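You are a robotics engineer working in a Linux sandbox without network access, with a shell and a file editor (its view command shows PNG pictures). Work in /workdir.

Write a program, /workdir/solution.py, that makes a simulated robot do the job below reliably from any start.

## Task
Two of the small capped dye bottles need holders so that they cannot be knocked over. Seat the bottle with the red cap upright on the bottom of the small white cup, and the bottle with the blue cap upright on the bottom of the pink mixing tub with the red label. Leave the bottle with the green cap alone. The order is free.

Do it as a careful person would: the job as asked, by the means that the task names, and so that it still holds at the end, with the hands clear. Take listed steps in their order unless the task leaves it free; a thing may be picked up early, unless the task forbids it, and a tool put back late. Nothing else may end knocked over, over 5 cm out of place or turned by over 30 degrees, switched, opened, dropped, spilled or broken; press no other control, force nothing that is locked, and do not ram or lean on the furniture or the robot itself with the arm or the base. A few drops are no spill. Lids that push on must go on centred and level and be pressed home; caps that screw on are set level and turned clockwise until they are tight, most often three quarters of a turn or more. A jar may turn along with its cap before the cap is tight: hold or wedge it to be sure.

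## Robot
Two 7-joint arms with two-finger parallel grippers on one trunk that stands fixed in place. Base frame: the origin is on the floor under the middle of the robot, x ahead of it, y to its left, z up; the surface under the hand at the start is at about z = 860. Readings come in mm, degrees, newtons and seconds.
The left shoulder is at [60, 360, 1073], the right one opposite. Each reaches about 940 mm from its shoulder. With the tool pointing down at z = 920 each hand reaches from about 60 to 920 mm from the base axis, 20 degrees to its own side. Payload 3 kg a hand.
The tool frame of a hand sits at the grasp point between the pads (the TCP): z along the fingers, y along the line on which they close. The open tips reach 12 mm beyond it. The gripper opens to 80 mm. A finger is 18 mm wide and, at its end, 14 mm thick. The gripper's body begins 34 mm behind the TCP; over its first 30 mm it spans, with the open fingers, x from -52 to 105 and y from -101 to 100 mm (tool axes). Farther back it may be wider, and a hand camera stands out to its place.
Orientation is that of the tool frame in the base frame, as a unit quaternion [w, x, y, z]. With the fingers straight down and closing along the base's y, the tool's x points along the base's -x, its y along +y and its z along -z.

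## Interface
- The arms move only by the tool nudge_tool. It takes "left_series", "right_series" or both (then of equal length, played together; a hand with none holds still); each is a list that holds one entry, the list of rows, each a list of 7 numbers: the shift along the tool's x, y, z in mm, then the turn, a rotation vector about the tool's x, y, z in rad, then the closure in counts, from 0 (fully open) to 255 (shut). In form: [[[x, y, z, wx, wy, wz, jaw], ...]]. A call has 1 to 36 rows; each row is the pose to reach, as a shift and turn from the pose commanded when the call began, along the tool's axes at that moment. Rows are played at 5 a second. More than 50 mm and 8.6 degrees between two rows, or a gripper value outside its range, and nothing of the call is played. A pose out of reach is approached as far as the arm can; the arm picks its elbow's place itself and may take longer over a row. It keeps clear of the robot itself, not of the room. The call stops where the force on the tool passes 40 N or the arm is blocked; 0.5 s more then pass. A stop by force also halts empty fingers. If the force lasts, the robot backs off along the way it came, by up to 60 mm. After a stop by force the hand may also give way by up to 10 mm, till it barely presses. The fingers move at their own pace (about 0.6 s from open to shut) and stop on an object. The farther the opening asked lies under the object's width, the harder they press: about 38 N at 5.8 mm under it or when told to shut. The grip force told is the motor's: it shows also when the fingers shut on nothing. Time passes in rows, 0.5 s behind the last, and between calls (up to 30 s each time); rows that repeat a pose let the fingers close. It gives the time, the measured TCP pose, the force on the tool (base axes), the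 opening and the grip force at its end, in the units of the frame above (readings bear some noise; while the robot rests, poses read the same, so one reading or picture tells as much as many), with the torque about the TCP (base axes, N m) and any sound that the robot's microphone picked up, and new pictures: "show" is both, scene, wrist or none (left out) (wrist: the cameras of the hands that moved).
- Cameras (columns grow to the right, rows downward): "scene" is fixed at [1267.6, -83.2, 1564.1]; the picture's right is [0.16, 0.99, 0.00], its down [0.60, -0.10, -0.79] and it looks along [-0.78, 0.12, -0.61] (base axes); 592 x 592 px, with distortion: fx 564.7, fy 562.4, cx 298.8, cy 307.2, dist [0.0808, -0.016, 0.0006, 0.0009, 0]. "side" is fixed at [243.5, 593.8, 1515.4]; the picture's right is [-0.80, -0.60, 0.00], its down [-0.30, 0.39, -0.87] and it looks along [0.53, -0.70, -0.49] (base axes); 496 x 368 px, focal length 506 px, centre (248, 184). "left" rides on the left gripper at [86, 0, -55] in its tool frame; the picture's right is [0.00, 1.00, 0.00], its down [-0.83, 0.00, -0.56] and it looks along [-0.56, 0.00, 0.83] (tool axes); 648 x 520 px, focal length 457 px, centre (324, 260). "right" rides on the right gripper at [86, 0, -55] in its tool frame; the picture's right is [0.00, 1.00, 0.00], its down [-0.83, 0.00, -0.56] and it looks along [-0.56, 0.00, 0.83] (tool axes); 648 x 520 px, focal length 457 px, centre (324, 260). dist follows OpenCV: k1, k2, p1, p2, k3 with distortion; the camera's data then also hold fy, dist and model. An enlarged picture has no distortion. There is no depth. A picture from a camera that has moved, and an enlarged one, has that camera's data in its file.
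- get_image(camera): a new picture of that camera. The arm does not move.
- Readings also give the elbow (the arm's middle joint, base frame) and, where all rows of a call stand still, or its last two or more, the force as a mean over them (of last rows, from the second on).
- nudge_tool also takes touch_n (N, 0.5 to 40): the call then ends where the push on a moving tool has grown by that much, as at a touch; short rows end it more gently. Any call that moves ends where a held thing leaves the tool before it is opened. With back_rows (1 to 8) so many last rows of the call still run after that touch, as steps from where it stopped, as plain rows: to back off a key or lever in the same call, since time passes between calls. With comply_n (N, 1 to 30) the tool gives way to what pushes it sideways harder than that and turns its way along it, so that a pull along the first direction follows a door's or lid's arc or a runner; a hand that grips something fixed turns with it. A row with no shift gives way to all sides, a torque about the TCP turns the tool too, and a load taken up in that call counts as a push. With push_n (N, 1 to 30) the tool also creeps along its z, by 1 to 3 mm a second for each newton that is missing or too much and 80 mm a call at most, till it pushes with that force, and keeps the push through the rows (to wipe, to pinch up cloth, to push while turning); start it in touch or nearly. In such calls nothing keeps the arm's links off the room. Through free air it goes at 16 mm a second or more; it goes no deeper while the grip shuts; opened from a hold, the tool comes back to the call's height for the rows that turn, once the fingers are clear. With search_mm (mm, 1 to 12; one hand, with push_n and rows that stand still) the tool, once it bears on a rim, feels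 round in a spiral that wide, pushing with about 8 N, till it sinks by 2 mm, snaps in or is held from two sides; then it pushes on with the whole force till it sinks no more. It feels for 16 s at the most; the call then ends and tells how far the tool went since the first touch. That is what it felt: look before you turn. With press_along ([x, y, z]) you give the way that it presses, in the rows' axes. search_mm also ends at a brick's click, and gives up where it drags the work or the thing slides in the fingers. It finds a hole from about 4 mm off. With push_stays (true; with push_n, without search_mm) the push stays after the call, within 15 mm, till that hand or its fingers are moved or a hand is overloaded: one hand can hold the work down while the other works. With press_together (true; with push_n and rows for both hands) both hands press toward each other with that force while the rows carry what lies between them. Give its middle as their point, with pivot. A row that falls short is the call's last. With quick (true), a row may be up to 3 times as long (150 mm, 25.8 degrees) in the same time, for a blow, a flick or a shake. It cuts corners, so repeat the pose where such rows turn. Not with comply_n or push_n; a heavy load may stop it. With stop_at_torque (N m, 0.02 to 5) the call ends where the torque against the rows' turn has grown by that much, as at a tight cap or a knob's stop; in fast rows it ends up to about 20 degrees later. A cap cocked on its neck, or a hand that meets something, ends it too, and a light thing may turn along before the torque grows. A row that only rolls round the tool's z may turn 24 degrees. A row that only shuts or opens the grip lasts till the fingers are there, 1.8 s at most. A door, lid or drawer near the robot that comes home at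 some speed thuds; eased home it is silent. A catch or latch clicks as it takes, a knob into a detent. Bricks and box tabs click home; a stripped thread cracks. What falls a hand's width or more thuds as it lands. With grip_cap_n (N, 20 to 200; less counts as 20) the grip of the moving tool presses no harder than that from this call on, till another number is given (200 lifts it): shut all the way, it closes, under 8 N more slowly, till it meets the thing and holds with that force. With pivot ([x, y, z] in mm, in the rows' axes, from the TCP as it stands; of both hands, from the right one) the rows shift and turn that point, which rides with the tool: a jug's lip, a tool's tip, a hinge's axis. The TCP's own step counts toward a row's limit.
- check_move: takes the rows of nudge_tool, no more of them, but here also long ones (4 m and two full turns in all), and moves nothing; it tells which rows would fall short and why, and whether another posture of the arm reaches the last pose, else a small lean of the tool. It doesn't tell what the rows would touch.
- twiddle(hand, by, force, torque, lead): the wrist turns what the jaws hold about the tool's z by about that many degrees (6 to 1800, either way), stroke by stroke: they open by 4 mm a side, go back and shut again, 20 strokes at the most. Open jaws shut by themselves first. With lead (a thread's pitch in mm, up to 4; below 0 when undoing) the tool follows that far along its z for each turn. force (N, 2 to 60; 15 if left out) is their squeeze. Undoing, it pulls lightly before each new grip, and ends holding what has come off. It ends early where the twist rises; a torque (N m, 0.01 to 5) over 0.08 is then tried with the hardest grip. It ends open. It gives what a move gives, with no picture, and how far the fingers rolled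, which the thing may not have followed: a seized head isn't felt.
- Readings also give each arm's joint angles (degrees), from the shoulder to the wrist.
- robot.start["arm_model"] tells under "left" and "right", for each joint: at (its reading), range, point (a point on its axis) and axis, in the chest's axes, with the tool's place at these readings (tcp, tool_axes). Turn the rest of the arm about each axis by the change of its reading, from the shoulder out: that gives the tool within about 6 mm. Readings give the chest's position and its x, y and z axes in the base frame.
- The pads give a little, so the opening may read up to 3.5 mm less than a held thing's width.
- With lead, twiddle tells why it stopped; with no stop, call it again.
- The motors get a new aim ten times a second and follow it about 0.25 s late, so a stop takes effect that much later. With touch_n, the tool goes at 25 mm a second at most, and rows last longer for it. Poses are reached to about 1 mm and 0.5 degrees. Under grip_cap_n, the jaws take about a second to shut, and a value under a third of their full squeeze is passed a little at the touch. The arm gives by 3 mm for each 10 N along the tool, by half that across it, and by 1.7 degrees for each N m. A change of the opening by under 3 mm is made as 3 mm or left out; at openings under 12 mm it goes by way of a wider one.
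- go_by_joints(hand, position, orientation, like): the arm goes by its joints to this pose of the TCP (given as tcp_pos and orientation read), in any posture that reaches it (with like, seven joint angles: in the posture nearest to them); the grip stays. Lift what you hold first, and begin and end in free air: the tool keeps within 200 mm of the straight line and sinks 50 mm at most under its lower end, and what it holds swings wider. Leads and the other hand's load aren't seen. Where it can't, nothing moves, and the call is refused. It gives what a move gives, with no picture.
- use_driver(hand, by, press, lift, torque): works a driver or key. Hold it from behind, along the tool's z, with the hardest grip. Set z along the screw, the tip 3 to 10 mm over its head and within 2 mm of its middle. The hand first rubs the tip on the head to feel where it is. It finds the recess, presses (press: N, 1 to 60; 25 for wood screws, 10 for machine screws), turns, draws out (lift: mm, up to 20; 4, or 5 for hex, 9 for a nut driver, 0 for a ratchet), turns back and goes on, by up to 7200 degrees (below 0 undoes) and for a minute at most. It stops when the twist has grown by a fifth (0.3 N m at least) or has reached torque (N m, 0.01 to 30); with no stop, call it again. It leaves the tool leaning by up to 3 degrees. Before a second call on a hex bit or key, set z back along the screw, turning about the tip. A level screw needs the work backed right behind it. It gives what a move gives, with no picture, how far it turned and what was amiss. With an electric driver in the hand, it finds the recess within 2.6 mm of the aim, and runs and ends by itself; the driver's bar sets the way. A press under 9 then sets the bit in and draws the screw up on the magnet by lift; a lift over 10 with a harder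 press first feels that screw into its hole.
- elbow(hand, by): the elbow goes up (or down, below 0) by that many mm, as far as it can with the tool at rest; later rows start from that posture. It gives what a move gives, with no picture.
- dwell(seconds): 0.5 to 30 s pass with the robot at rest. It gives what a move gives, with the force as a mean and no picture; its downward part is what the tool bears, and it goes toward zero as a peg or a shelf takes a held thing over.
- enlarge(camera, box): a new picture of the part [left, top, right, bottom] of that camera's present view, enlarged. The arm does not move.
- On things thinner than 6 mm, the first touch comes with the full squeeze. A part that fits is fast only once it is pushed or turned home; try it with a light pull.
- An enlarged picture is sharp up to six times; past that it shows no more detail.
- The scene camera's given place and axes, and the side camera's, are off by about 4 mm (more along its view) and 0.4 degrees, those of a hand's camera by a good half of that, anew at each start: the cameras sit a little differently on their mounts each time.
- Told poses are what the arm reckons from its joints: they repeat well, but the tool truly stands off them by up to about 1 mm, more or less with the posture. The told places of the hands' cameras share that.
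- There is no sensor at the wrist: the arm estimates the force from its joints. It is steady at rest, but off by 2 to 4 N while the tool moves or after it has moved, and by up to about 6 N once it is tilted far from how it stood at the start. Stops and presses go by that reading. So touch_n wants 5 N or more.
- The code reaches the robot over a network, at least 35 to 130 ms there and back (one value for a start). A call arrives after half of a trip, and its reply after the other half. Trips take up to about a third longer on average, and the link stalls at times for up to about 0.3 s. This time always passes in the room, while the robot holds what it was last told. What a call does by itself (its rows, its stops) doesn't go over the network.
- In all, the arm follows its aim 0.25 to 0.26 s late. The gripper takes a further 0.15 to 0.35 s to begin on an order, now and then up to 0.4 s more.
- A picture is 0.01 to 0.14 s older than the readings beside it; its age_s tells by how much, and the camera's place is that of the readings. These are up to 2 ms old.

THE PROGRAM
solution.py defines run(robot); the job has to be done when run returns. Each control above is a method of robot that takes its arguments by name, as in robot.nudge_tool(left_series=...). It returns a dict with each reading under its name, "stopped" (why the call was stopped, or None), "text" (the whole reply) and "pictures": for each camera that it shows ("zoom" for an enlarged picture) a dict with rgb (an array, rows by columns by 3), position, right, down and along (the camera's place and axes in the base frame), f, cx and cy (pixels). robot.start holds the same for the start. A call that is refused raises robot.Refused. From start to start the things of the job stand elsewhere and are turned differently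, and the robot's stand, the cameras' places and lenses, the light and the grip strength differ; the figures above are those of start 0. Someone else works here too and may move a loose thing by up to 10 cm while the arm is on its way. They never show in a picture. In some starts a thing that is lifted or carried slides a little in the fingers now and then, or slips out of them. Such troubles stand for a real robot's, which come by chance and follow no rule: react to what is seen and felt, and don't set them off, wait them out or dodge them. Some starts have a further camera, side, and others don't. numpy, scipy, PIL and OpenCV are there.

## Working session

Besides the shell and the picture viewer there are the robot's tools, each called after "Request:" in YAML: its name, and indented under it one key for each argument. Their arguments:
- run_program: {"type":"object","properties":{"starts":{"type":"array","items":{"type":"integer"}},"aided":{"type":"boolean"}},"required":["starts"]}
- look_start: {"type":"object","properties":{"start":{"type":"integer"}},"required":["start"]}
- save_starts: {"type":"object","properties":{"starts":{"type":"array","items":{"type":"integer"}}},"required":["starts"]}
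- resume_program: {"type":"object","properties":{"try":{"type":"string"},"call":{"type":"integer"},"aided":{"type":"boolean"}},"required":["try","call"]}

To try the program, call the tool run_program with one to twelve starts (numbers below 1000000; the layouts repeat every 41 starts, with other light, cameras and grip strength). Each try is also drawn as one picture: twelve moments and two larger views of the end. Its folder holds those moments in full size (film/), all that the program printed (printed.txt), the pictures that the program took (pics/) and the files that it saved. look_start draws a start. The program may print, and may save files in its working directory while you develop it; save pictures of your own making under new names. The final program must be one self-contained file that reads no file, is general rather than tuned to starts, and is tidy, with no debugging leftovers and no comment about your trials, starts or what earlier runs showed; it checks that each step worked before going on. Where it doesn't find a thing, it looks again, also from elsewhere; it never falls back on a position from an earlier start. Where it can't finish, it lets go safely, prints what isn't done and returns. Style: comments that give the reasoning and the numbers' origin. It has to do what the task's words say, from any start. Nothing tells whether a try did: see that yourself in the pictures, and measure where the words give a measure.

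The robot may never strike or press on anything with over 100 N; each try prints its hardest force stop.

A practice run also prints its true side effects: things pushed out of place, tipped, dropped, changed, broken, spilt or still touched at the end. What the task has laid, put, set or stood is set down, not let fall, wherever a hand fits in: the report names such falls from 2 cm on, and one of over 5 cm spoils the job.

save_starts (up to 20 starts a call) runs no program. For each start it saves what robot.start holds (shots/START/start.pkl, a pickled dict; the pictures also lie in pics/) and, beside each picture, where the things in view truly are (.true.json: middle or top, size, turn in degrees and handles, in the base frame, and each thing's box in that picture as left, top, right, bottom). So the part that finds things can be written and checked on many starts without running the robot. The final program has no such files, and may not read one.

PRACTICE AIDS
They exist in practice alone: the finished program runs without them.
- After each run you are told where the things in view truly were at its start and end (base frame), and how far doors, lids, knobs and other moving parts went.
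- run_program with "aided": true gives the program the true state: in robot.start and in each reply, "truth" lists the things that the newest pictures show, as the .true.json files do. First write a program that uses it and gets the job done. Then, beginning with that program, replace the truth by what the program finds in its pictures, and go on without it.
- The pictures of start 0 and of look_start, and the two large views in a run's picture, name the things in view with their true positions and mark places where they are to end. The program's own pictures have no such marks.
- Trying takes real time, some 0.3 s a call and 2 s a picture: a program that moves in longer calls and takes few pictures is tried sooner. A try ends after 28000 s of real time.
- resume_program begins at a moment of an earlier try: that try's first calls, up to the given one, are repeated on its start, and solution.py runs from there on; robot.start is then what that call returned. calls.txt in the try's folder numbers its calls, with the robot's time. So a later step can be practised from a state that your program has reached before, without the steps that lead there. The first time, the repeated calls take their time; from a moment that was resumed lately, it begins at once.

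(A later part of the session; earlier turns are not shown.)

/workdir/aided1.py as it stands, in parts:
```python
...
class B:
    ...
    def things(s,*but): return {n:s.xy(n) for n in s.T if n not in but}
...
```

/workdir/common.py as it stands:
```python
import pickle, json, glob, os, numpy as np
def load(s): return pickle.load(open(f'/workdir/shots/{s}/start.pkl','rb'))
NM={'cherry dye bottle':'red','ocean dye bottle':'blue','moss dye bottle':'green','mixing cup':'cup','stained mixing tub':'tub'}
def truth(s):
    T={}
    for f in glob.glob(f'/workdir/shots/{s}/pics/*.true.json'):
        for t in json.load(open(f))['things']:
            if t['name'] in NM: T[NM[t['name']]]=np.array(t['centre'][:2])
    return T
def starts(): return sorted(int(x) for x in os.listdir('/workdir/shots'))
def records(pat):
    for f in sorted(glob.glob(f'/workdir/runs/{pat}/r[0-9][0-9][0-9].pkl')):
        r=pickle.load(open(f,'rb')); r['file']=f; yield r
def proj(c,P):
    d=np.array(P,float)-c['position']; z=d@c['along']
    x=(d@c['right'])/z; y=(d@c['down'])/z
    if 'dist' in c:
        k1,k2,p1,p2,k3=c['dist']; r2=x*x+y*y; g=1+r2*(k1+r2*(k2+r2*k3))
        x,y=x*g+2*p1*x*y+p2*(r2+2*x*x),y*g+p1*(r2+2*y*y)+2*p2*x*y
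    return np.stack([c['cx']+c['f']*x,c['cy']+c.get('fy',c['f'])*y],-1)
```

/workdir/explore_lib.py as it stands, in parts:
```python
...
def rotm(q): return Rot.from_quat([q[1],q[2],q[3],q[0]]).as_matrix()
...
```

View /workdir/view/g.png

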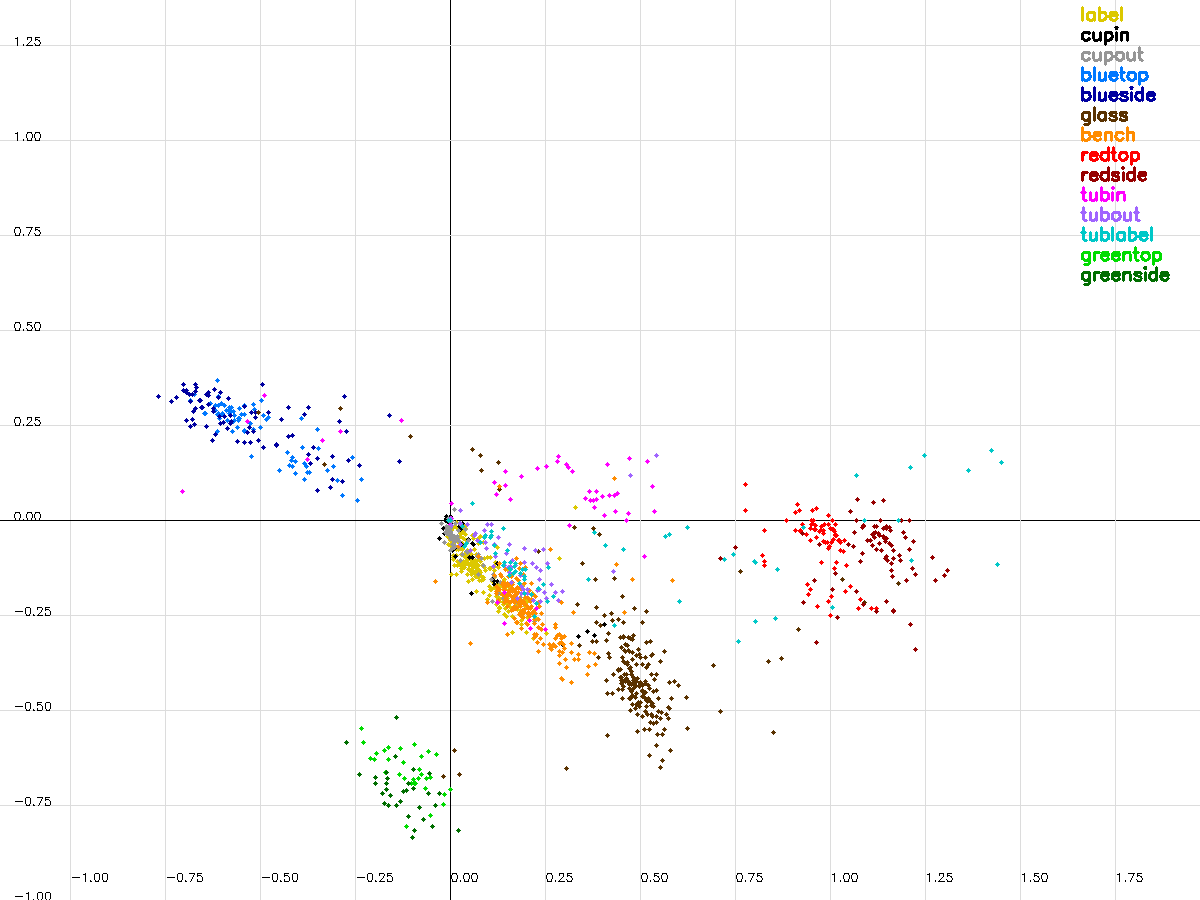

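```bash
cd /workdir; mkdir -p src; cat > src/a_head.py <<'E'
"""Seat the red-capped dye bottle in the white cup and the blue-capped one in the pink tub.

The program looks, plans one move of a bottle, makes it and looks again, until each bottle is
seen upright in its holder. Usually one move does it. A bottle that no single grip can take to
its holder is first put on a free spot of the bench, and one that has fallen is stood up there.

Lengths are in mm and angles in degrees, in the base frame unless the tool frame is named.
"""
from collections import namedtuple
from itertools import product

import cv2
import numpy as np
from scipy.spatial.transform import Rotation, Slerp

BENCH = 860.0                   # height of the bench top, from the robot's description
UP = np.array([0.0, 0.0, 1.0])
JOBS = (("red", "cup"), ("blue", "tub"))
BOTTLES = ("red", "blue", "green")

# Sizes of the things, measured in close pictures of the hand cameras.
BOTTLE_HEIGHT, BODY_RADIUS, CAP_RADIUS = 85.0, 17.3, 11.2
Holder = namedtuple("Holder", "height foot_radius rim_radius")
HOLDERS = {"cup": Holder(80.0, 28.0, 37.5), "tub": Holder(115.0, 37.0, 49.5)}
HOLDER_FLOOR = 4.0              # a holder's inner floor lies this far over the bench
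LYING = 94.0                    # a fallen bottle rests on its foot and its thinner cap


def ramp(value, low, high):
    """A soft threshold: 0 below low, 1 above high."""
    return np.clip((value - low) / (high - low), 0.0, 1.0)


def unit(vectors):
    return vectors / np.maximum(np.linalg.norm(vectors, axis=-1, keepdims=True), 1e-9)


def direction(heading, tilt):
    """The unit vector that is tilted from the vertical toward a compass heading."""
    heading, tilt = np.broadcast_arrays(np.radians(heading), np.radians(tilt))
    return np.stack([np.cos(heading) * np.sin(tilt), np.sin(heading) * np.sin(tilt),
                     np.cos(tilt)], axis=-1)


def grid(*axes):
    """All combinations of the given values, one in each row."""
    return np.stack(np.meshgrid(*axes, indexing="ij"), axis=-1).reshape(-1, len(axes)).astype(float)

E
cat > src/b_vision.py <<'E'

# ---------------------------------------------------------------------------------------------
# Seeing. All things are round, so a place is the middle of the foot and the axis. A place is
# scored by projecting the thing's outline and coloured parts into a picture.
# ---------------------------------------------------------------------------------------------

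Sighting = namedtuple("Sighting", "score foot axis")


def marks(heights, radii, spreads, slope=0.0, edge=None, whole=False):
    """Sample points on a round thing, as rows of (height, radius, slope, spread, whole, upright).

    spread is the way round from the side that faces the camera: at 1 or -1 a point is on the
    silhouette of a wall with that slope, or, on a whole ring, straight behind. edge says which
    way an edge runs through the points: along the "ring" or up the "wall".
    """
    return np.array([(height, radius, slope, spread, whole, edge == "wall")
                     for height, radius in zip(*np.broadcast_arrays(heights, radii))
                     for spread in spreads], dtype=float)


FRONT, SIDES = np.linspace(-0.7, 0.7, 5), (-1, 1)


def bottle_model(colour):
    """Cues as (weight, kind, points). From the foot up: brown glass, a cream label with a band
    in the cap's colour, the glass shoulder, the cap."""
    around = np.linspace(-1, 1, 12, endpoint=False)
    return [
        (1.0, "edge", marks([B_TOP], CAP_RADIUS, around, edge="ring", whole=True)),
        (1.0, "edge", marks([70, 75, 80], CAP_RADIUS, SIDES, edge="wall")),
        (1.0, "edge", marks([10, 20, 30, 40, 48], BODY_RADIUS, SIDES, edge="wall")),
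        (2.0, "edge", marks([B_FOOT, B_L0, B_L1, B_L2], [B_FR] + 3 * [BODY_RADIUS], FRONT, edge="ring")),
        (2.0, colour, np.vstack([marks([71, 79], CAP_RADIUS, FRONT[1:4]),
                                 marks([B_TOP], 5, around[::3], whole=True)])),
        (0.5, colour, marks([(B_L1 + B_L2) / 2], BODY_RADIUS, FRONT)),
        (1.0, "glass", marks([7, 51], BODY_RADIUS, FRONT[1:4])),
        (1.0, "pale", marks([19, 33], BODY_RADIUS, FRONT)),
        (-1.0, colour, np.vstack([marks([72, 82], CAP_RADIUS + 5, SIDES),
                                  marks([19, 33], BODY_RADIUS, FRONT[1:4])])),
    ]


def holder_model(holder, colour):
    """Cues as (weight, kind, points): the rim, the outline of the wall, the inside's colour."""
    slope = (holder.rim_radius - holder.foot_radius) / holder.height
    around = np.linspace(-1, 1, 32, endpoint=False)

    def wall(shares, spreads, **more):
        heights = holder.height * np.array(shares)
        return marks(heights, holder.foot_radius + slope * heights, spreads, slope, **more)

    return [
        (4.0, "edge", wall([1.0], around, edge="ring", whole=True)),
        (1.0, "edge", wall([0.2, 0.4, 0.6, 0.8], SIDES, edge="wall")),
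        (1.0, "edge", wall([0.0], np.linspace(-0.9, 0.9, 9), edge="ring")),
        (2.0, colour, marks(holder.height, holder.rim_radius * np.array([0.4, 0.8]),
                            around[::4], whole=True)),
    ]


B_TOP, B_FOOT, B_FR, B_L0, B_L1, B_L2 = 84.0, 1.5, 16.0, 13.0, 40.0, 45.0
MODELS = {name: bottle_model(name) for name in BOTTLES}
MODELS["cup"] = holder_model(HOLDERS["cup"], "white")
MODELS["tub"] = holder_model(HOLDERS["tub"], "pink")


class View:
    """One picture with its camera. blind holds point sets in front of the lens that hide things."""

    def __init__(self, picture, blind=()):
        self.camera = picture
        self.eye = np.asarray(picture["position"], dtype=float)
        self.axes = np.column_stack([picture["right"], picture["down"], picture["along"]])
        self.clear = np.ones(picture["rgb"].shape[:2], np.uint8)
        for points in blind:
            outline = np.round(np.column_stack(self.project(points))).astype(np.int32)
            cv2.fillConvexPoly(self.clear, cv2.convexHull(outline), 0)
        self.levels = {}

    def project(self, points):
        local = (points - self.eye) @ self.axes
        depth = np.maximum(local[..., 2], 1.0)
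        x, y = local[..., 0] / depth, local[..., 1] / depth
        if "dist" in self.camera:
            k1, k2, p1, p2, k3 = self.camera["dist"]
            r2 = np.minimum(x * x + y * y, 2.0)     # the lens formula fails far off the picture
            gain = 1 + r2 * (k1 + r2 * (k2 + r2 * k3))
            x, y = (x * gain + 2 * p1 * x * y + p2 * (r2 + 2 * x * x),
                    y * gain + p1 * (r2 + 2 * y * y) + 2 * p2 * x * y)
        return (self.camera["cx"] + self.camera["f"] * x,
                self.camera["cy"] + self.camera.get("fy", self.camera["f"]) * y)

    def maps(self, shrink):
        """How much each pixel looks like each kind of cue, in the picture shrunk that often."""
        if shrink not in self.levels:
            rgb = cv2.resize(self.camera["rgb"].astype(np.float32), None, fx=1 / shrink,
                             fy=1 / shrink, interpolation=cv2.INTER_AREA)
            # In logarithms shade is an offset that drops out; the 8 calms the grain in the dark.
            log = np.log(cv2.GaussianBlur(rgb, (0, 0), 0.7) + 8)
            warm = log[..., 0] - log[..., 2]
            magenta = log[..., 0] + log[..., 2] - 2 * log[..., 1]
            # The limits lie between the (warm, magenta) values measured under varied light:
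            # red (1.1, 1.0), blue (-0.7, -0.3), green (0.5, -0.8), pink (0.3, 0.4),
            # brown glass (0.9, 0.1), bare bench (0.4, 0), label (0.2, 0), white cup (0.05, 0).
            plain = 1 - ramp(np.abs(magenta), 0.25, 0.5)
            maps = {"red": ramp(magenta, 0.3, 0.6) * ramp(warm, 0.4, 0.7),
                    "blue": ramp(-warm, 0.05, 0.25),
                    "green": ramp(-magenta, 0.3, 0.55) * ramp(warm, 0.1, 0.3),
                    "pink": ramp(magenta, 0.05, 0.2) * (1 - ramp(warm, 0.7, 1.0)),
                    "glass": plain * ramp(warm, 0.45, 0.75),
                    "pale": plain * (1 - ramp(np.abs(warm), 0.45, 0.75)),
                    "white": (1 - ramp(np.abs(magenta), 0.12, 0.25))
                    * (1 - ramp(np.abs(warm), 0.2, 0.6))}
            # An edge is kept as its doubled angle, so its sign doesn't matter and texture sums
            # to nothing. Steps well over 3 % a pixel count fully, grain hardly at all.
            smooth = cv2.GaussianBlur(log, (0, 0), 0.8)
            gx, gy = cv2.Sobel(smooth, -1, 1, 0) / 8, cv2.Sobel(smooth, -1, 0, 1) / 8
            xx, yy, xy = (gx * gx).mean(2), (gy * gy).mean(2), (gx * gy).mean(2)
            total = xx + yy + EDGE_FLOOR ** 2
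            maps["cos"], maps["sin"] = (yy - xx) / total, -2 * xy / total
            self.levels[shrink] = maps
        return self.levels[shrink]

    def sample(self, kind, shrink, u, v):
        u, v = ((np.clip(a, -99, 9999) / shrink - 0.5).astype(np.float32) for a in (u, v))
        return cv2.remap(self.maps(shrink)[kind], u, v, cv2.INTER_LINEAR)

    def shows(self, u, v):
        u, v = (np.clip(a, -99, 9999).astype(np.float32) for a in (u, v))
        return cv2.remap(self.clear, u, v, cv2.INTER_NEAREST) > 0

    def shrink_for(self, point, grain):
        """How often to shrink the picture so that a pixel spans about grain mm at the point."""
        pixel = max((point - self.eye) @ self.axes[:, 2], 50.0) / self.camera["f"]
        return float(2 ** (np.round(2 * np.log2(max(grain / pixel, 1.0))) / 2))

    def score(self, name, feet, axes, grain, inside=None):
        """From 0 to 1, how well the thing fits the picture at each of these places.

        inside = (middle, Holder) names a holder whose wall may hide the thing's lower part.
        """
        if len(feet) > 4000:
            return np.concatenate([self.score(name, feet[k:k + 4000], axes[k:k + 4000], grain, inside)
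                                   for k in range(0, len(feet), 4000)])
        shrink = self.shrink_for(feet.mean(0), grain)
        feet, axes = feet[:, None], axes[:, None]
        eye_height = ((self.eye - feet) * axes).sum(-1)
        toward = self.eye - feet - eye_height[..., None] * axes
        eye_reach = np.maximum(np.linalg.norm(toward, axis=-1), 1e-3)
        toward = unit(toward)
        across = np.cross(axes, toward)
        earned = seen = possible = 0.0
        for weight, kind, points in MODELS[name]:
            height, radius, slope, spread, whole, upright = points.T
            silhouette = np.arccos(np.clip((radius + slope * (eye_height - height)) / eye_reach, -1, 1))
            angle = (spread * np.where(whole, np.pi, silhouette))[..., None]
            outward = np.cos(angle) * toward + np.sin(angle) * across
            at = feet + height[:, None] * axes + radius[:, None] * outward
            u, v = self.project(at)
            visible = self.shows(u, v) & ((whole > 0) | (silhouette > 0.3))
            if inside is not None:
                middle, holder = inside
                share = (BENCH + holder.height - at[..., 2]) / (self.eye[2] - at[..., 2])
                at_rim = at[..., :2] + share[..., None] * (self.eye[:2] - at[..., :2])
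                visible &= (share < 0) | (np.linalg.norm(at_rim - middle[:2], axis=-1)
                                          < holder.rim_radius - 3)
            if kind == "edge":
                along = np.where(upright[:, None], axes + slope[:, None] * outward,
                                 np.cross(axes, outward))
                u2, v2 = self.project(at + along)
                doubled = 2 * np.arctan2(v2 - v, u2 - u)
                fit = (self.sample("cos", shrink, u, v) * np.cos(doubled)
                       + self.sample("sin", shrink, u, v) * np.sin(doubled))
            else:
                fit = self.sample(kind, shrink, u, v)
            earned = earned + weight * (fit * visible).mean(1)
            if weight > 0:
                seen, possible = seen + weight * visible.mean(1), possible + weight
        # Hidden parts don't count against a place, as long as a good half of the thing shows.
        return earned / np.maximum(seen, 0.6 * possible)


EDGE_FLOOR = 0.03


def climb(score, start, steps):
    """Improve a row of parameters by trying its neighbours, with ever shorter steps."""
    moves = grid(*[(0, -step, step) if step else (0,) for step in steps])
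    best, value = np.array(start, dtype=float), -1.0
    for size, grain in ((1.0, 2.0), (0.5, 1.2), (0.25, 0.8), (0.125, 0.8)):
        for _ in range(4):
            scores = score(best + size * moves, grain)
            best, value = best + size * moves[scores.argmax()], scores.max()
            if scores.argmax() == 0:
                break
    return value, best


def resting(rows):
    """Feet and axes for rows of (x, y, heading, tilt, floor): (x, y) is under the cap's middle,
    and a tilted bottle rests on the edge of its foot."""
    axes = direction(rows[:, 2], rows[:, 3])
    return np.column_stack([rows[:, :2] - 76 * axes[:, :2],
                            rows[:, 4] + BODY_RADIUS * np.abs(np.sin(np.radians(rows[:, 3])))]), axes


def search(view, name, low, high, tilts=(0,), floor=BENCH, inside=None):
    """The best place for a thing between two corners of the bench, or None if none is in view."""
    spots = grid(np.arange(low[0], high[0], 4), np.arange(low[1], high[1], 4))
    best = None
    for tilt in tilts:
        # Only spots that show the right colour at the cap, or any of the rim, are worth scoring.
        height = (HOLDERS[name].height if name in HOLDERS
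                  else 76 * np.cos(np.radians(tilt)) + BODY_RADIUS * np.sin(np.radians(tilt)))
        u, v = view.project(np.column_stack([spots, np.full(len(spots), floor + height)]))
        u, v = u[:, None].reshape(-1, 1), v[:, None].reshape(-1, 1)
        u, v = (np.pad(a.ravel(), (0, -len(a) % 100)).reshape(-1, 100) for a in (u, v))
        worth = view.shows(u, v) if name in HOLDERS else view.sample(name, 1.0, u, v) > 0.4
        places = spots[worth.ravel()[:len(spots)]]
        if not len(places):
            continue
        headings = np.arange(0, 360, 12) if tilt else [0]
        rows = np.array([(*place, heading, tilt, floor) for place in places for heading in headings])

        def score(rows, grain):
            return view.score(name, *resting(rows), grain, inside)

        scores = score(rows, 2.5)
        for _ in range(3):
            first = rows[scores.argmax()]
            value, row = climb(score, first, (3, 3, 6 if tilt else 0, 6 if 0 < tilt < 90 else 0, 0))
            if best is None or value > best.score:
                best = Sighting(value, *(part[0] for part in resting(row[None])))
            scores[np.linalg.norm(rows[:, :2] - first[:2], axis=1) < 12] = -1
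    return best

E
cat > evalv.py <<'E'
from common import *
import sys, time
from multiprocessing import Pool
from explore_lib import rotm
import cv2; cv2.setNumThreads(1)
G={}
exec(open('src/a_head.py').read()+open('src/b_vision.py').read(),G)
def blind(r,h):
    p=np.array(r[h+'_tcp_pos']); R=rotm(r[h+'_orientation']); w=r[h+'_width']/2
    out=[]
    for s in(-1,1):
        out.append(np.array([(x,s*(w+t),z) for x in(-11,11) for t,z in((-2,14),(16,14),(28,-24),(28,-34),(-2,-34))])@R.T+p)
    if 15<2*w<29:
        a=np.arange(12)*np.pi/6
        out.append(np.vstack([np.c_[20*np.cos(a),20*np.sin(a),0*a+z] for z in(0,-95)])+p)
    return out
def cases():
    for s in starts():
        d=load(s); T=truth(s)
        for cn in d['pictures']: yield (f'shot{s}',cn,'start',d,T)
    for r in records('00[56]_*'):
        if r['tag'] in('survey','hover','carry'):
            T={n:np.array(t['centre'][:2]) for n,t in r['all'].items() if t['foot_top_z'][0]==860}
            for cn in r['pictures']:
                if cn=='scene' and r['tag']=='survey' or cn in('left','right') : yield (r['file'][14:-4],cn,r['tag'],r,T)
def one(a):
    f,cn,tag,r,T=a
    v=G['View'](r['pictures'][cn],blind(r,cn) if cn in('left','right') else ())
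    out=[]
    for n in('red','blue','green','cup','tub'):
        if n not in T: continue
        t=time.time(); s=G['search'](v,n,(500,-700),(980,700)); t=time.time()-t
        u=proj(r['pictures'][cn],np.r_[T[n],920]); H,W=v.clear.shape
        out.append(dict(f=f,cam=cn,tag=tag,n=n,score=s.score if s else 0,err=(s.foot[:2]-T[n]) if s else np.array([999,999]),u=u,inview=40<u[0]<W-40 and 40<u[1]<H-40,t=t,dist=np.linalg.norm(v.eye-np.r_[T[n],920]),pos=s.foot if s else None))
    return out
if __name__=='__main__':
    with Pool(2) as p: R=sum(p.map(one,list(cases())),[])
    pickle.dump(R,open('evalv.pkl','wb'))
E
cat > report.py <<'E'
import pickle, numpy as np
R=pickle.load(open('evalv.pkl','rb'))
for kind in('hand-far','hand-near','scene','side'):
    for n in('red','blue','green','cup','tub'):
        rs=[r for r in R if r['n']==n and (r['cam']==kind or r['cam'] in('left','right') and kind==('hand-near' if r['dist']<260 else 'hand-far'))]
        e=np.array([np.linalg.norm(r['err']) for r in rs]); sc=np.array([r['score'] for r in rs]); iv=np.array([r['inview'] for r in rs])
        if not len(rs): continue
        ok=e<22
        print(f"{kind:9s} {n:5s} inview {iv.sum():3d} found {(ok&iv).sum():3d} true-score",np.round(np.percentile(sc[ok&iv],[0,5,25,50]),2) if (ok&iv).any() else '', 'false',np.round(np.sort(sc[~ok])[::-1][:3],2),'err',np.round(np.percentile(e[ok&iv],[50,90,100]),1) if (ok&iv).any() else '',f"t {np.mean([r['t'] for r in rs]):.2f}")
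E
time python3 evalv.py; python3 report.py
```

```text
hand-far  red   inview  63 found  62 true-score [0.62 0.73 0.79 0.82] false [0.53 0.5  0.49] err [ 3.4  7.4 11.3] t 0.07
hand-far  blue  inview  64 found  60 true-score [0.47 0.74 0.78 0.81] false [0.45 0.44 0.43] err [ 3.5  7.4 13.4] t 0.03
hand-far  green inview  31 found  31 true-score [0.51 0.72 0.75 0.77] false [0.4  0.38 0.36] err [ 3.2  7.1 13.5] t 0.02
hand-far  cup   inview  56 found  54 true-score [0.56 0.78 0.84 0.87] false [0.64 0.57 0.54] err [ 3.2  5.9 11.1] t 0.17
hand-far  tub   inview  55 found  54 true-score [0.33 0.63 0.79 0.88] false [0.36 0.33 0.33] err [2.9 5.4 6.5] t 0.15
hand-near red   inview  20 found  20 true-score [0.77 0.78 0.8  0.81] false [] err [2.5 4.9 6.2] t 0.07
hand-near blue  inview  26 found  25 true-score [0.68 0.79 0.8  0.84] false [0.44 0.28 0.  ] err [3.3 5.6 9.6] t 0.05
hand-near green inview   2 found   2 true-score [0.82 0.82 0.83 0.84] false [0.42 0.25 0.25] err [2.5 3.8 4.1] t 0.05
hand-near cup   inview  19 found  18 true-score [0.44 0.67 0.8  0.85] false [0.47 0.43 0.38] err [ 2.7  4.5 17.6] t 0.07
hand-near tub   inview  16 found   4 true-score [0.42 0.48 0.74 0.86] false [0.43 0.41 0.39] err [ 4.2 15.2 19.2] t 0.05
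scene     red   inview  48 found  42 true-score [0.44 0.52 0.63 0.66] false [0.56 0.54 0.5 ] err [ 7.3 14.8 15.8] t 0.08
scene     blue  inview  48 found  48 true-score [0.64 0.66 0.69 0.72] false [] err [ 6.9 12.1 15.2] t 0.04
scene     green inview  17 found  17 true-score [0.6  0.6  0.64 0.69] false [0. 0. 0.] err [ 6.3 14.9 15.3] t 0.03
scene     cup   inview  48 found  48 true-score [0.61 0.69 0.77 0.8 ] false [] err [ 6.7  9.7 16.3] t 0.34
scene     tub   inview  48 found  48 true-score [0.81 0.82 0.85 0.89] false [] err [ 6.4  9.7 14.2] t 0.34
side      red   inview  30 found  27 true-score [0.56 0.62 0.64 0.67] false [0.49 0.48 0.48] err [4.2 7.7 9.1] t 0.04
side      blue  inview  30 found  30 true-score [0.53 0.62 0.66 0.68] false [] err [ 4.1  7.3 10. ] t 0.03
side      green inview  12 found  12 true-score [0.31 0.4  0.52 0.6 ] false [0.26 0.   0.  ] err [ 6.   9.7 10.1] t 0.02
side      cup   inview  26 found  26 true-score [0.63 0.66 0.74 0.78] false [] err [ 4.4  6.4 14. ] t 0.37
side      tub   inview  30 found  30 true-score [0.77 0.78 0.82 0.86] false [] err [ 4.1  8.5 10.7] t 0.37
real	1m6.099s
user	2m6.340s
sys	0m1.514s
```

```bash
cd /workdir; cat > showv.py <<'E'
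from evalv import *
R=pickle.load(open('evalv.pkl','rb'))
sel=[r for r in R if eval(sys.argv[1])]
print(len(sel))
C={(f,cn):(r,T) for f,cn,tag,r,T in cases()}
ims=[]
for r in sel[:12]:
    rec,T=C[r['f'],r['cam']]; c=rec['pictures'][r['cam']]; im=c['rgb'].copy()
    a=np.linspace(0,2*np.pi,50)
    prof={'cup':[(0,28),(80,37.5)],'tub':[(0,37),(115,49.5)]}.get(r['n'],[(0,17),(45,17),(84,11)])
    for xy,col in((T[r['n']],(0,255,0)),(r['pos'],(0,255,255))):
        if xy is None: continue
        for h,rr in prof:
            for q in proj(c,np.c_[xy[0]+rr*np.cos(a),xy[1]+rr*np.sin(a),860+h+0*a]): cv2.circle(im,tuple(np.clip(q,-999,9999).astype(int)),1,col,-1)
    im=cv2.resize(im,(432,347),interpolation=cv2.INTER_AREA)
    cv2.putText(im,f"{r['f'][-16:]} {r['n']} {r['score']:.2f} {np.round(r['err'])}",(4,16),0,.5,(255,255,0),1)
    ims.append(im)
while len(ims)%4: ims.append(ims[0]*0)
cv2.imwrite('view/g.png',np.vstack([np.hstack(ims[i:i+4]) for i in range(0,len(ims),4)])[...,::-1])
E
python3 showv.py "r['dist']<260 and r['inview'] and np.linalg.norm(r['err'])>6.5"
```

```text
18
```

View /workdir/view/g.png

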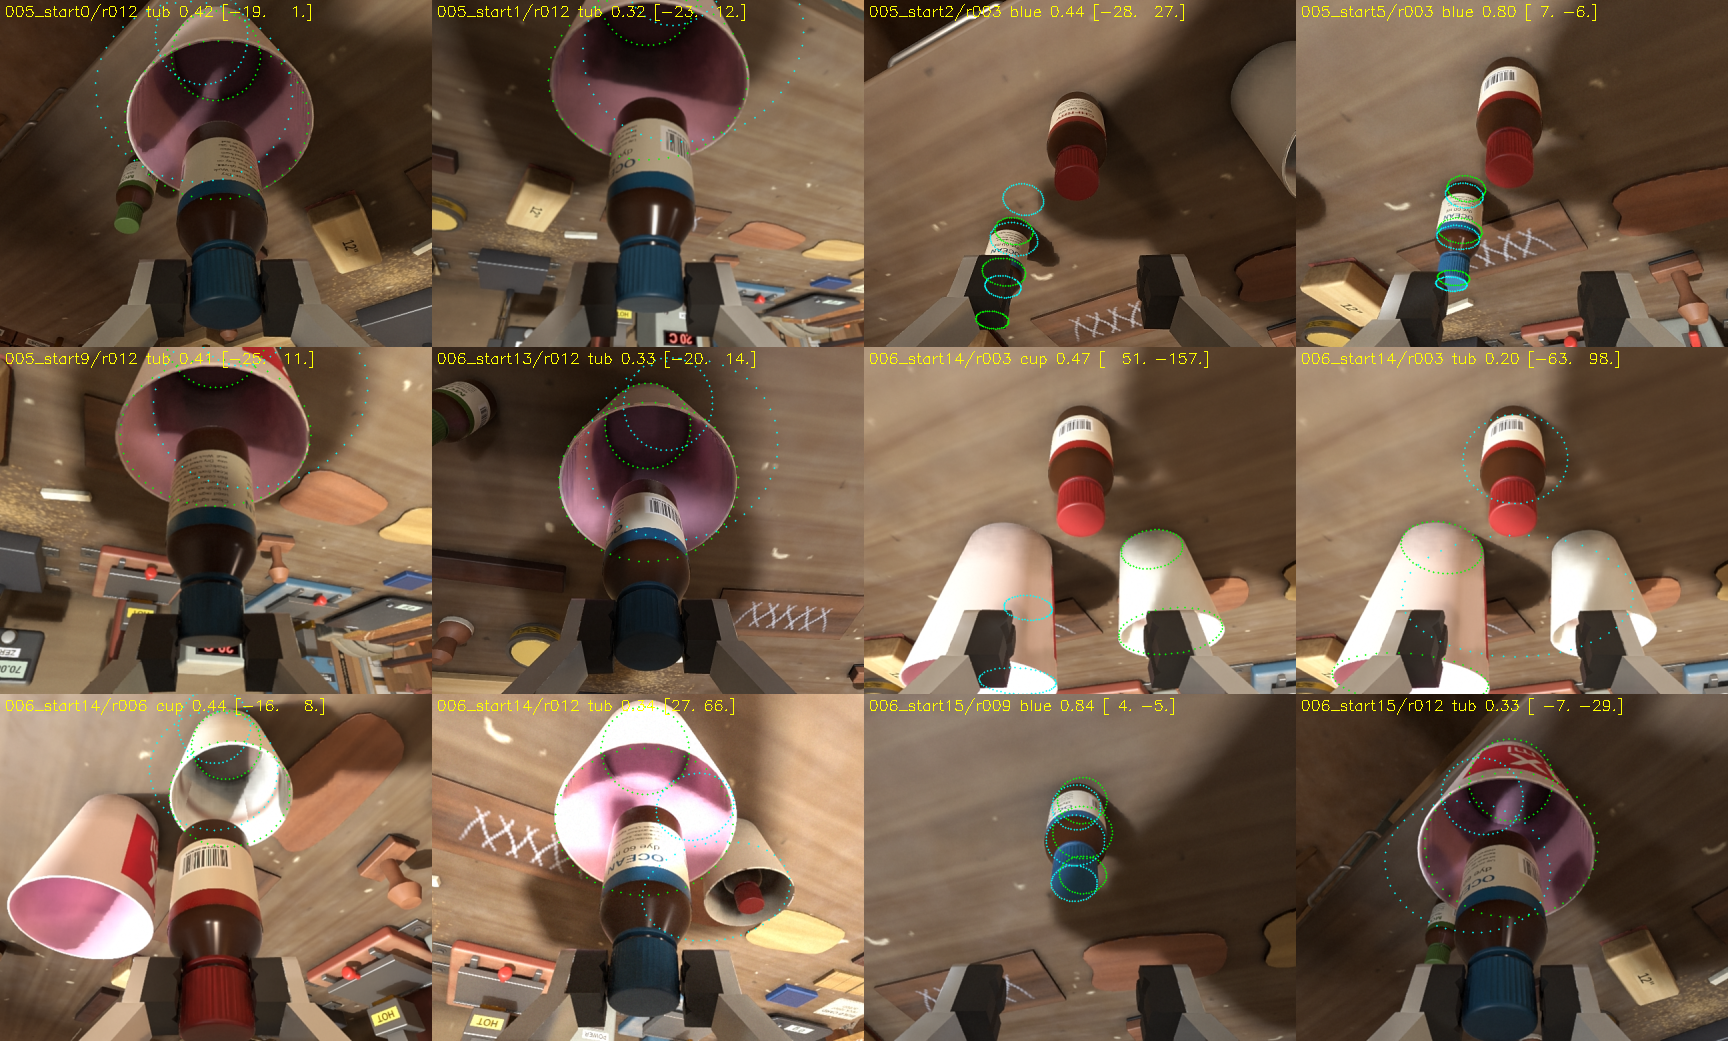

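```bash
cd /workdir; cat > fing.py <<'E'
from common import *
from explore_lib import rotm
import cv2
ims=[]
for s,h in((0,'right'),(15,'left'),(2,'right'),(22,'right')):
    d=load(s); c=d['pictures'][h]; print(c['f'],c['rgb'].shape,d[h+'_width'],(c['position']-d[h+'_tcp_pos'])@rotm(d[h+'_orientation']))
    im=c['rgb']; g=(255*(im/255.)**.6).astype(np.uint8)
    ims.append(cv2.resize(np.hstack([g[370:520,:190],g[370:520,458:]]),None,fx=2.4,fy=2.4,interpolation=cv2.INTER_CUBIC))
cv2.imwrite('view/g.png',np.vstack([np.hstack(ims[:2]),np.hstack(ims[2:])])[...,::-1])
print(sorted({(round(load(s)['pictures'][h]['f'],1),load(s)['pictures'][h]['rgb'].shape,'dist' in load(s)['pictures'][h]) for s in starts() for h in('left','right')}))
E
python3 fing.py
```

```text
456.7 (520, 648, 3) 79.9 [ 84.998321    -0.97899664 -54.498321  ]
456.7 (520, 648, 3) 80.0 [ 85.1990296   -0.57039903 -54.1       ]
456.7 (520, 648, 3) 80.0 [ 84.9  -0.5 -54.6]
456.7 (520, 648, 3) 80.0 [ 84.6  -0.2 -54.4]
[(456.7, (520, 648, 3), False)]
```

View /workdir/view/g.png

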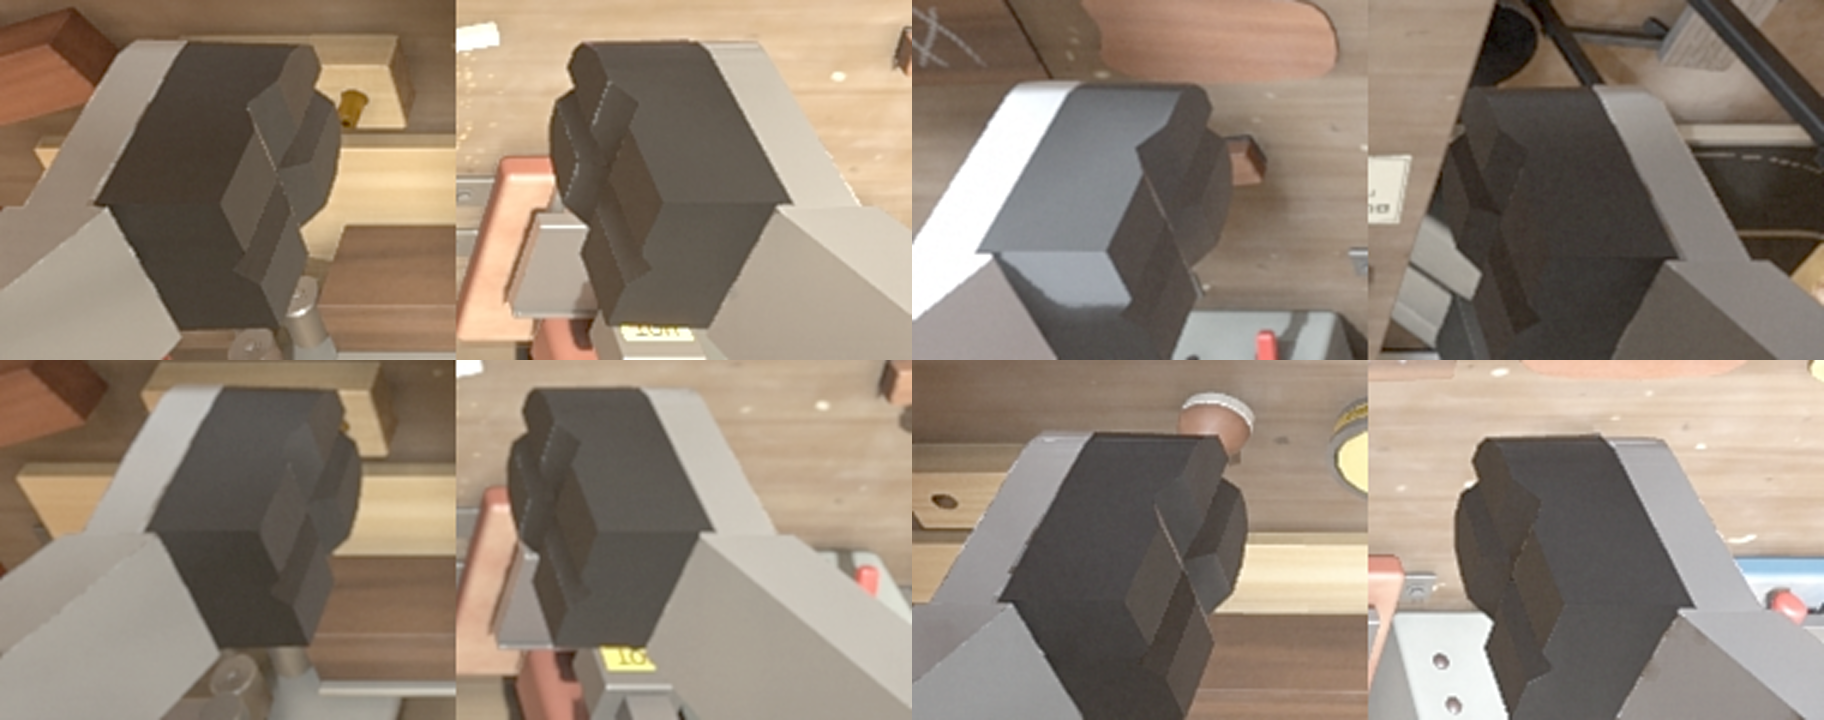

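```bash
cd /workdir; python3 - <<'E'
s=open('src/b_vision.py').read()
s=s.replace('''                u2, v2 = self.project(at + along)
                doubled = 2 * np.arctan2(v2 - v, u2 - u)
                fit = (self.sample("cos", shrink, u, v) * np.cos(doubled)
                       + self.sample("sin", shrink, u, v) * np.sin(doubled))
''','''                fit = self.edge_fit(at, along, shrink)
''')
s=s.replace('''    def shrink_for(self''','''    def edge_fit(self, points, along, shrink):
        """Near 1 where the picture has an edge through these points in these directions."""
        (u, v), (u2, v2) = self.project(points), self.project(points + along)
        doubled = 2 * np.arctan2(v2 - v, u2 - u)
        return (self.sample("cos", shrink, u, v) * np.cos(doubled)
                + self.sample("sin", shrink, u, v) * np.sin(doubled))

    def shrink_for(self''')
s=s.replace('''    def __init__(self, picture, blind=()):
        self.camera = picture
        self.eye = np.asarray(picture["position"], dtype=float)
''','''    def __init__(self, picture, offset=0.0, blind=()):
        self.camera = picture
        self.eye = np.asarray(picture["position"], dtype=float) + offset
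''')
s=s.replace('''        u, v = u[:, None].reshape(-1, 1), v[:, None].reshape(-1, 1)
        u, v = (np.pad(a.ravel(), (0, -len(a) % 100)).reshape(-1, 100) for a in (u, v))
        worth = view.shows(u, v) if name in HOLDERS else view.sample(name, 1.0, u, v) > 0.4
        places = spots[worth.ravel()[:len(spots)]]
''','''        if name in HOLDERS:
            worth = (0 < u) & (u < view.clear.shape[1]) & (0 < v) & (v < view.clear.shape[0])
        else:
            worth = view.sample(name, 1.0, u, v) > 0.4
        places = spots[worth]
''')
s=s.replace('''    spots = grid(np.arange(low[0], high[0], 4), np.arange(low[1], high[1], 4))
''','''    spots = np.stack(np.meshgrid(np.arange(low[0], high[0], 4.0), np.arange(low[1], high[1], 4.0)), -1)
''')
s=s.replace('''np.column_stack([spots, np.full(len(spots), floor + height)])''','''np.insert(spots, 2, floor + height, axis=-1)''')
s+='''
def mount_offset(picture, tcp, axes, opening):
    """How far a hand's camera truly sits from its told place, in the tool frame.

    The fingers are always in its picture, at a known place. The seams between their black pads
    and their white backs stand out in any light, so the offset is the one that lines them up.
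    """
    points, along = [], []
    for side in (-1, 1):
        seam = side * (opening / 2 + PAD[0])
        for share in np.linspace(0.1, 0.9, 6):
            points += [(PAD[1], seam, PAD[2] + 13 * share), (PAD[1] - 17 * share, side * (opening / 2 + PAD[3]), PAD[2]),
                       (PAD[4], side * (opening / 2 + 2 + 10 * share), 11.0)]
            along += [(0, 0, 1), (1, 0, 0), (0, 1, 0)]
    points, along = tcp + np.array(points) @ axes.T, np.array(along) @ axes.T
    view = View(picture)

    def score(offsets, grain):
        return view.edge_fit(points - (offsets @ axes.T)[:, None], along,
                             view.shrink_for(tcp, grain / 3)).mean(1)

    offsets = grid(*3 * [np.arange(-10, 10.1, 1)])
    return climb(score, offsets[score(offsets, 2.0).argmax()], (1, 1, 1))


PAD = [9.5, 9.0, -4.5, 9.0, 8.0]
'''
open('src/b_vision.py','w').write(s)
E
cat > calib.py <<'E'
from evalv import *
from scipy.optimize import minimize
D=[(load(s),h) for s in starts() for h in('left','right')]
def fit(d,h): return G['mount_offset'](d['pictures'][h],np.array(d[h+'_tcp_pos']),rotm(d[h+'_orientation']),d[h+'_width'])
# shape parameters: cached views
_V=G['View']; cache={}
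def V(p,*a,**k):
    if id(p) not in cache: cache[id(p)]=_V(p,*a,**k)
    return cache[id(p)]
G['View']=V
def ev(): 
    r=[fit(d,h) for d,h in D[:24]]; return np.mean([x[0] for x in r])
best=ev(); print(best)
for it in range(3):
    for k in (0,3,4,2):
        for st in (.4,-.4) if it<2 else (.2,-.2):
            while True:
                G['PAD'][k]+=st; e=ev()
                if e>best+5e-4: best=e
                else: G['PAD'][k]-=st; break
    print(best,np.round(G['PAD'],2))
r=[fit(d,h) for d,h in D]; o=np.array([x[1] for x in r])
print(np.round([x[0] for x in r],2)); print(o.mean(0),o.std(0),np.abs(o).max(0))
E
time python3 calib.py
```

```text
0.9226351628390201
0.9298227160135394 [ 9.9  9.  -4.5  9.   8.4]
0.9298227160135394 [ 9.9  9.  -4.5  9.   8.4]
0.9298227160135394 [ 9.9  9.  -4.5  9.   8.4]
[0.9  0.96 0.96 0.95 0.88 0.96 0.87 0.93 0.86 0.97 0.9  0.95 0.96 0.96
 0.92 0.94 0.88 0.97 0.91 0.94 0.96 0.95 0.9  0.93 0.85 0.94 0.85 0.95
 0.92 0.95 0.85 0.93 0.94 0.95 0.82 0.96 0.91 0.94 0.89 0.96 0.91 0.98
 0.9  0.95 0.91 0.95 0.96 0.97 0.91 0.96 0.94 0.97 0.92 0.96 0.84 0.96
 0.92 0.94 0.92 0.96]
[ 0.87083333  0.2875     -0.30625   ] [1.77775119 1.40910359 2.53675328] [5.  3.5 6.5]
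real	0m24.259s
user	0m21.228s
sys	0m3.203s
```

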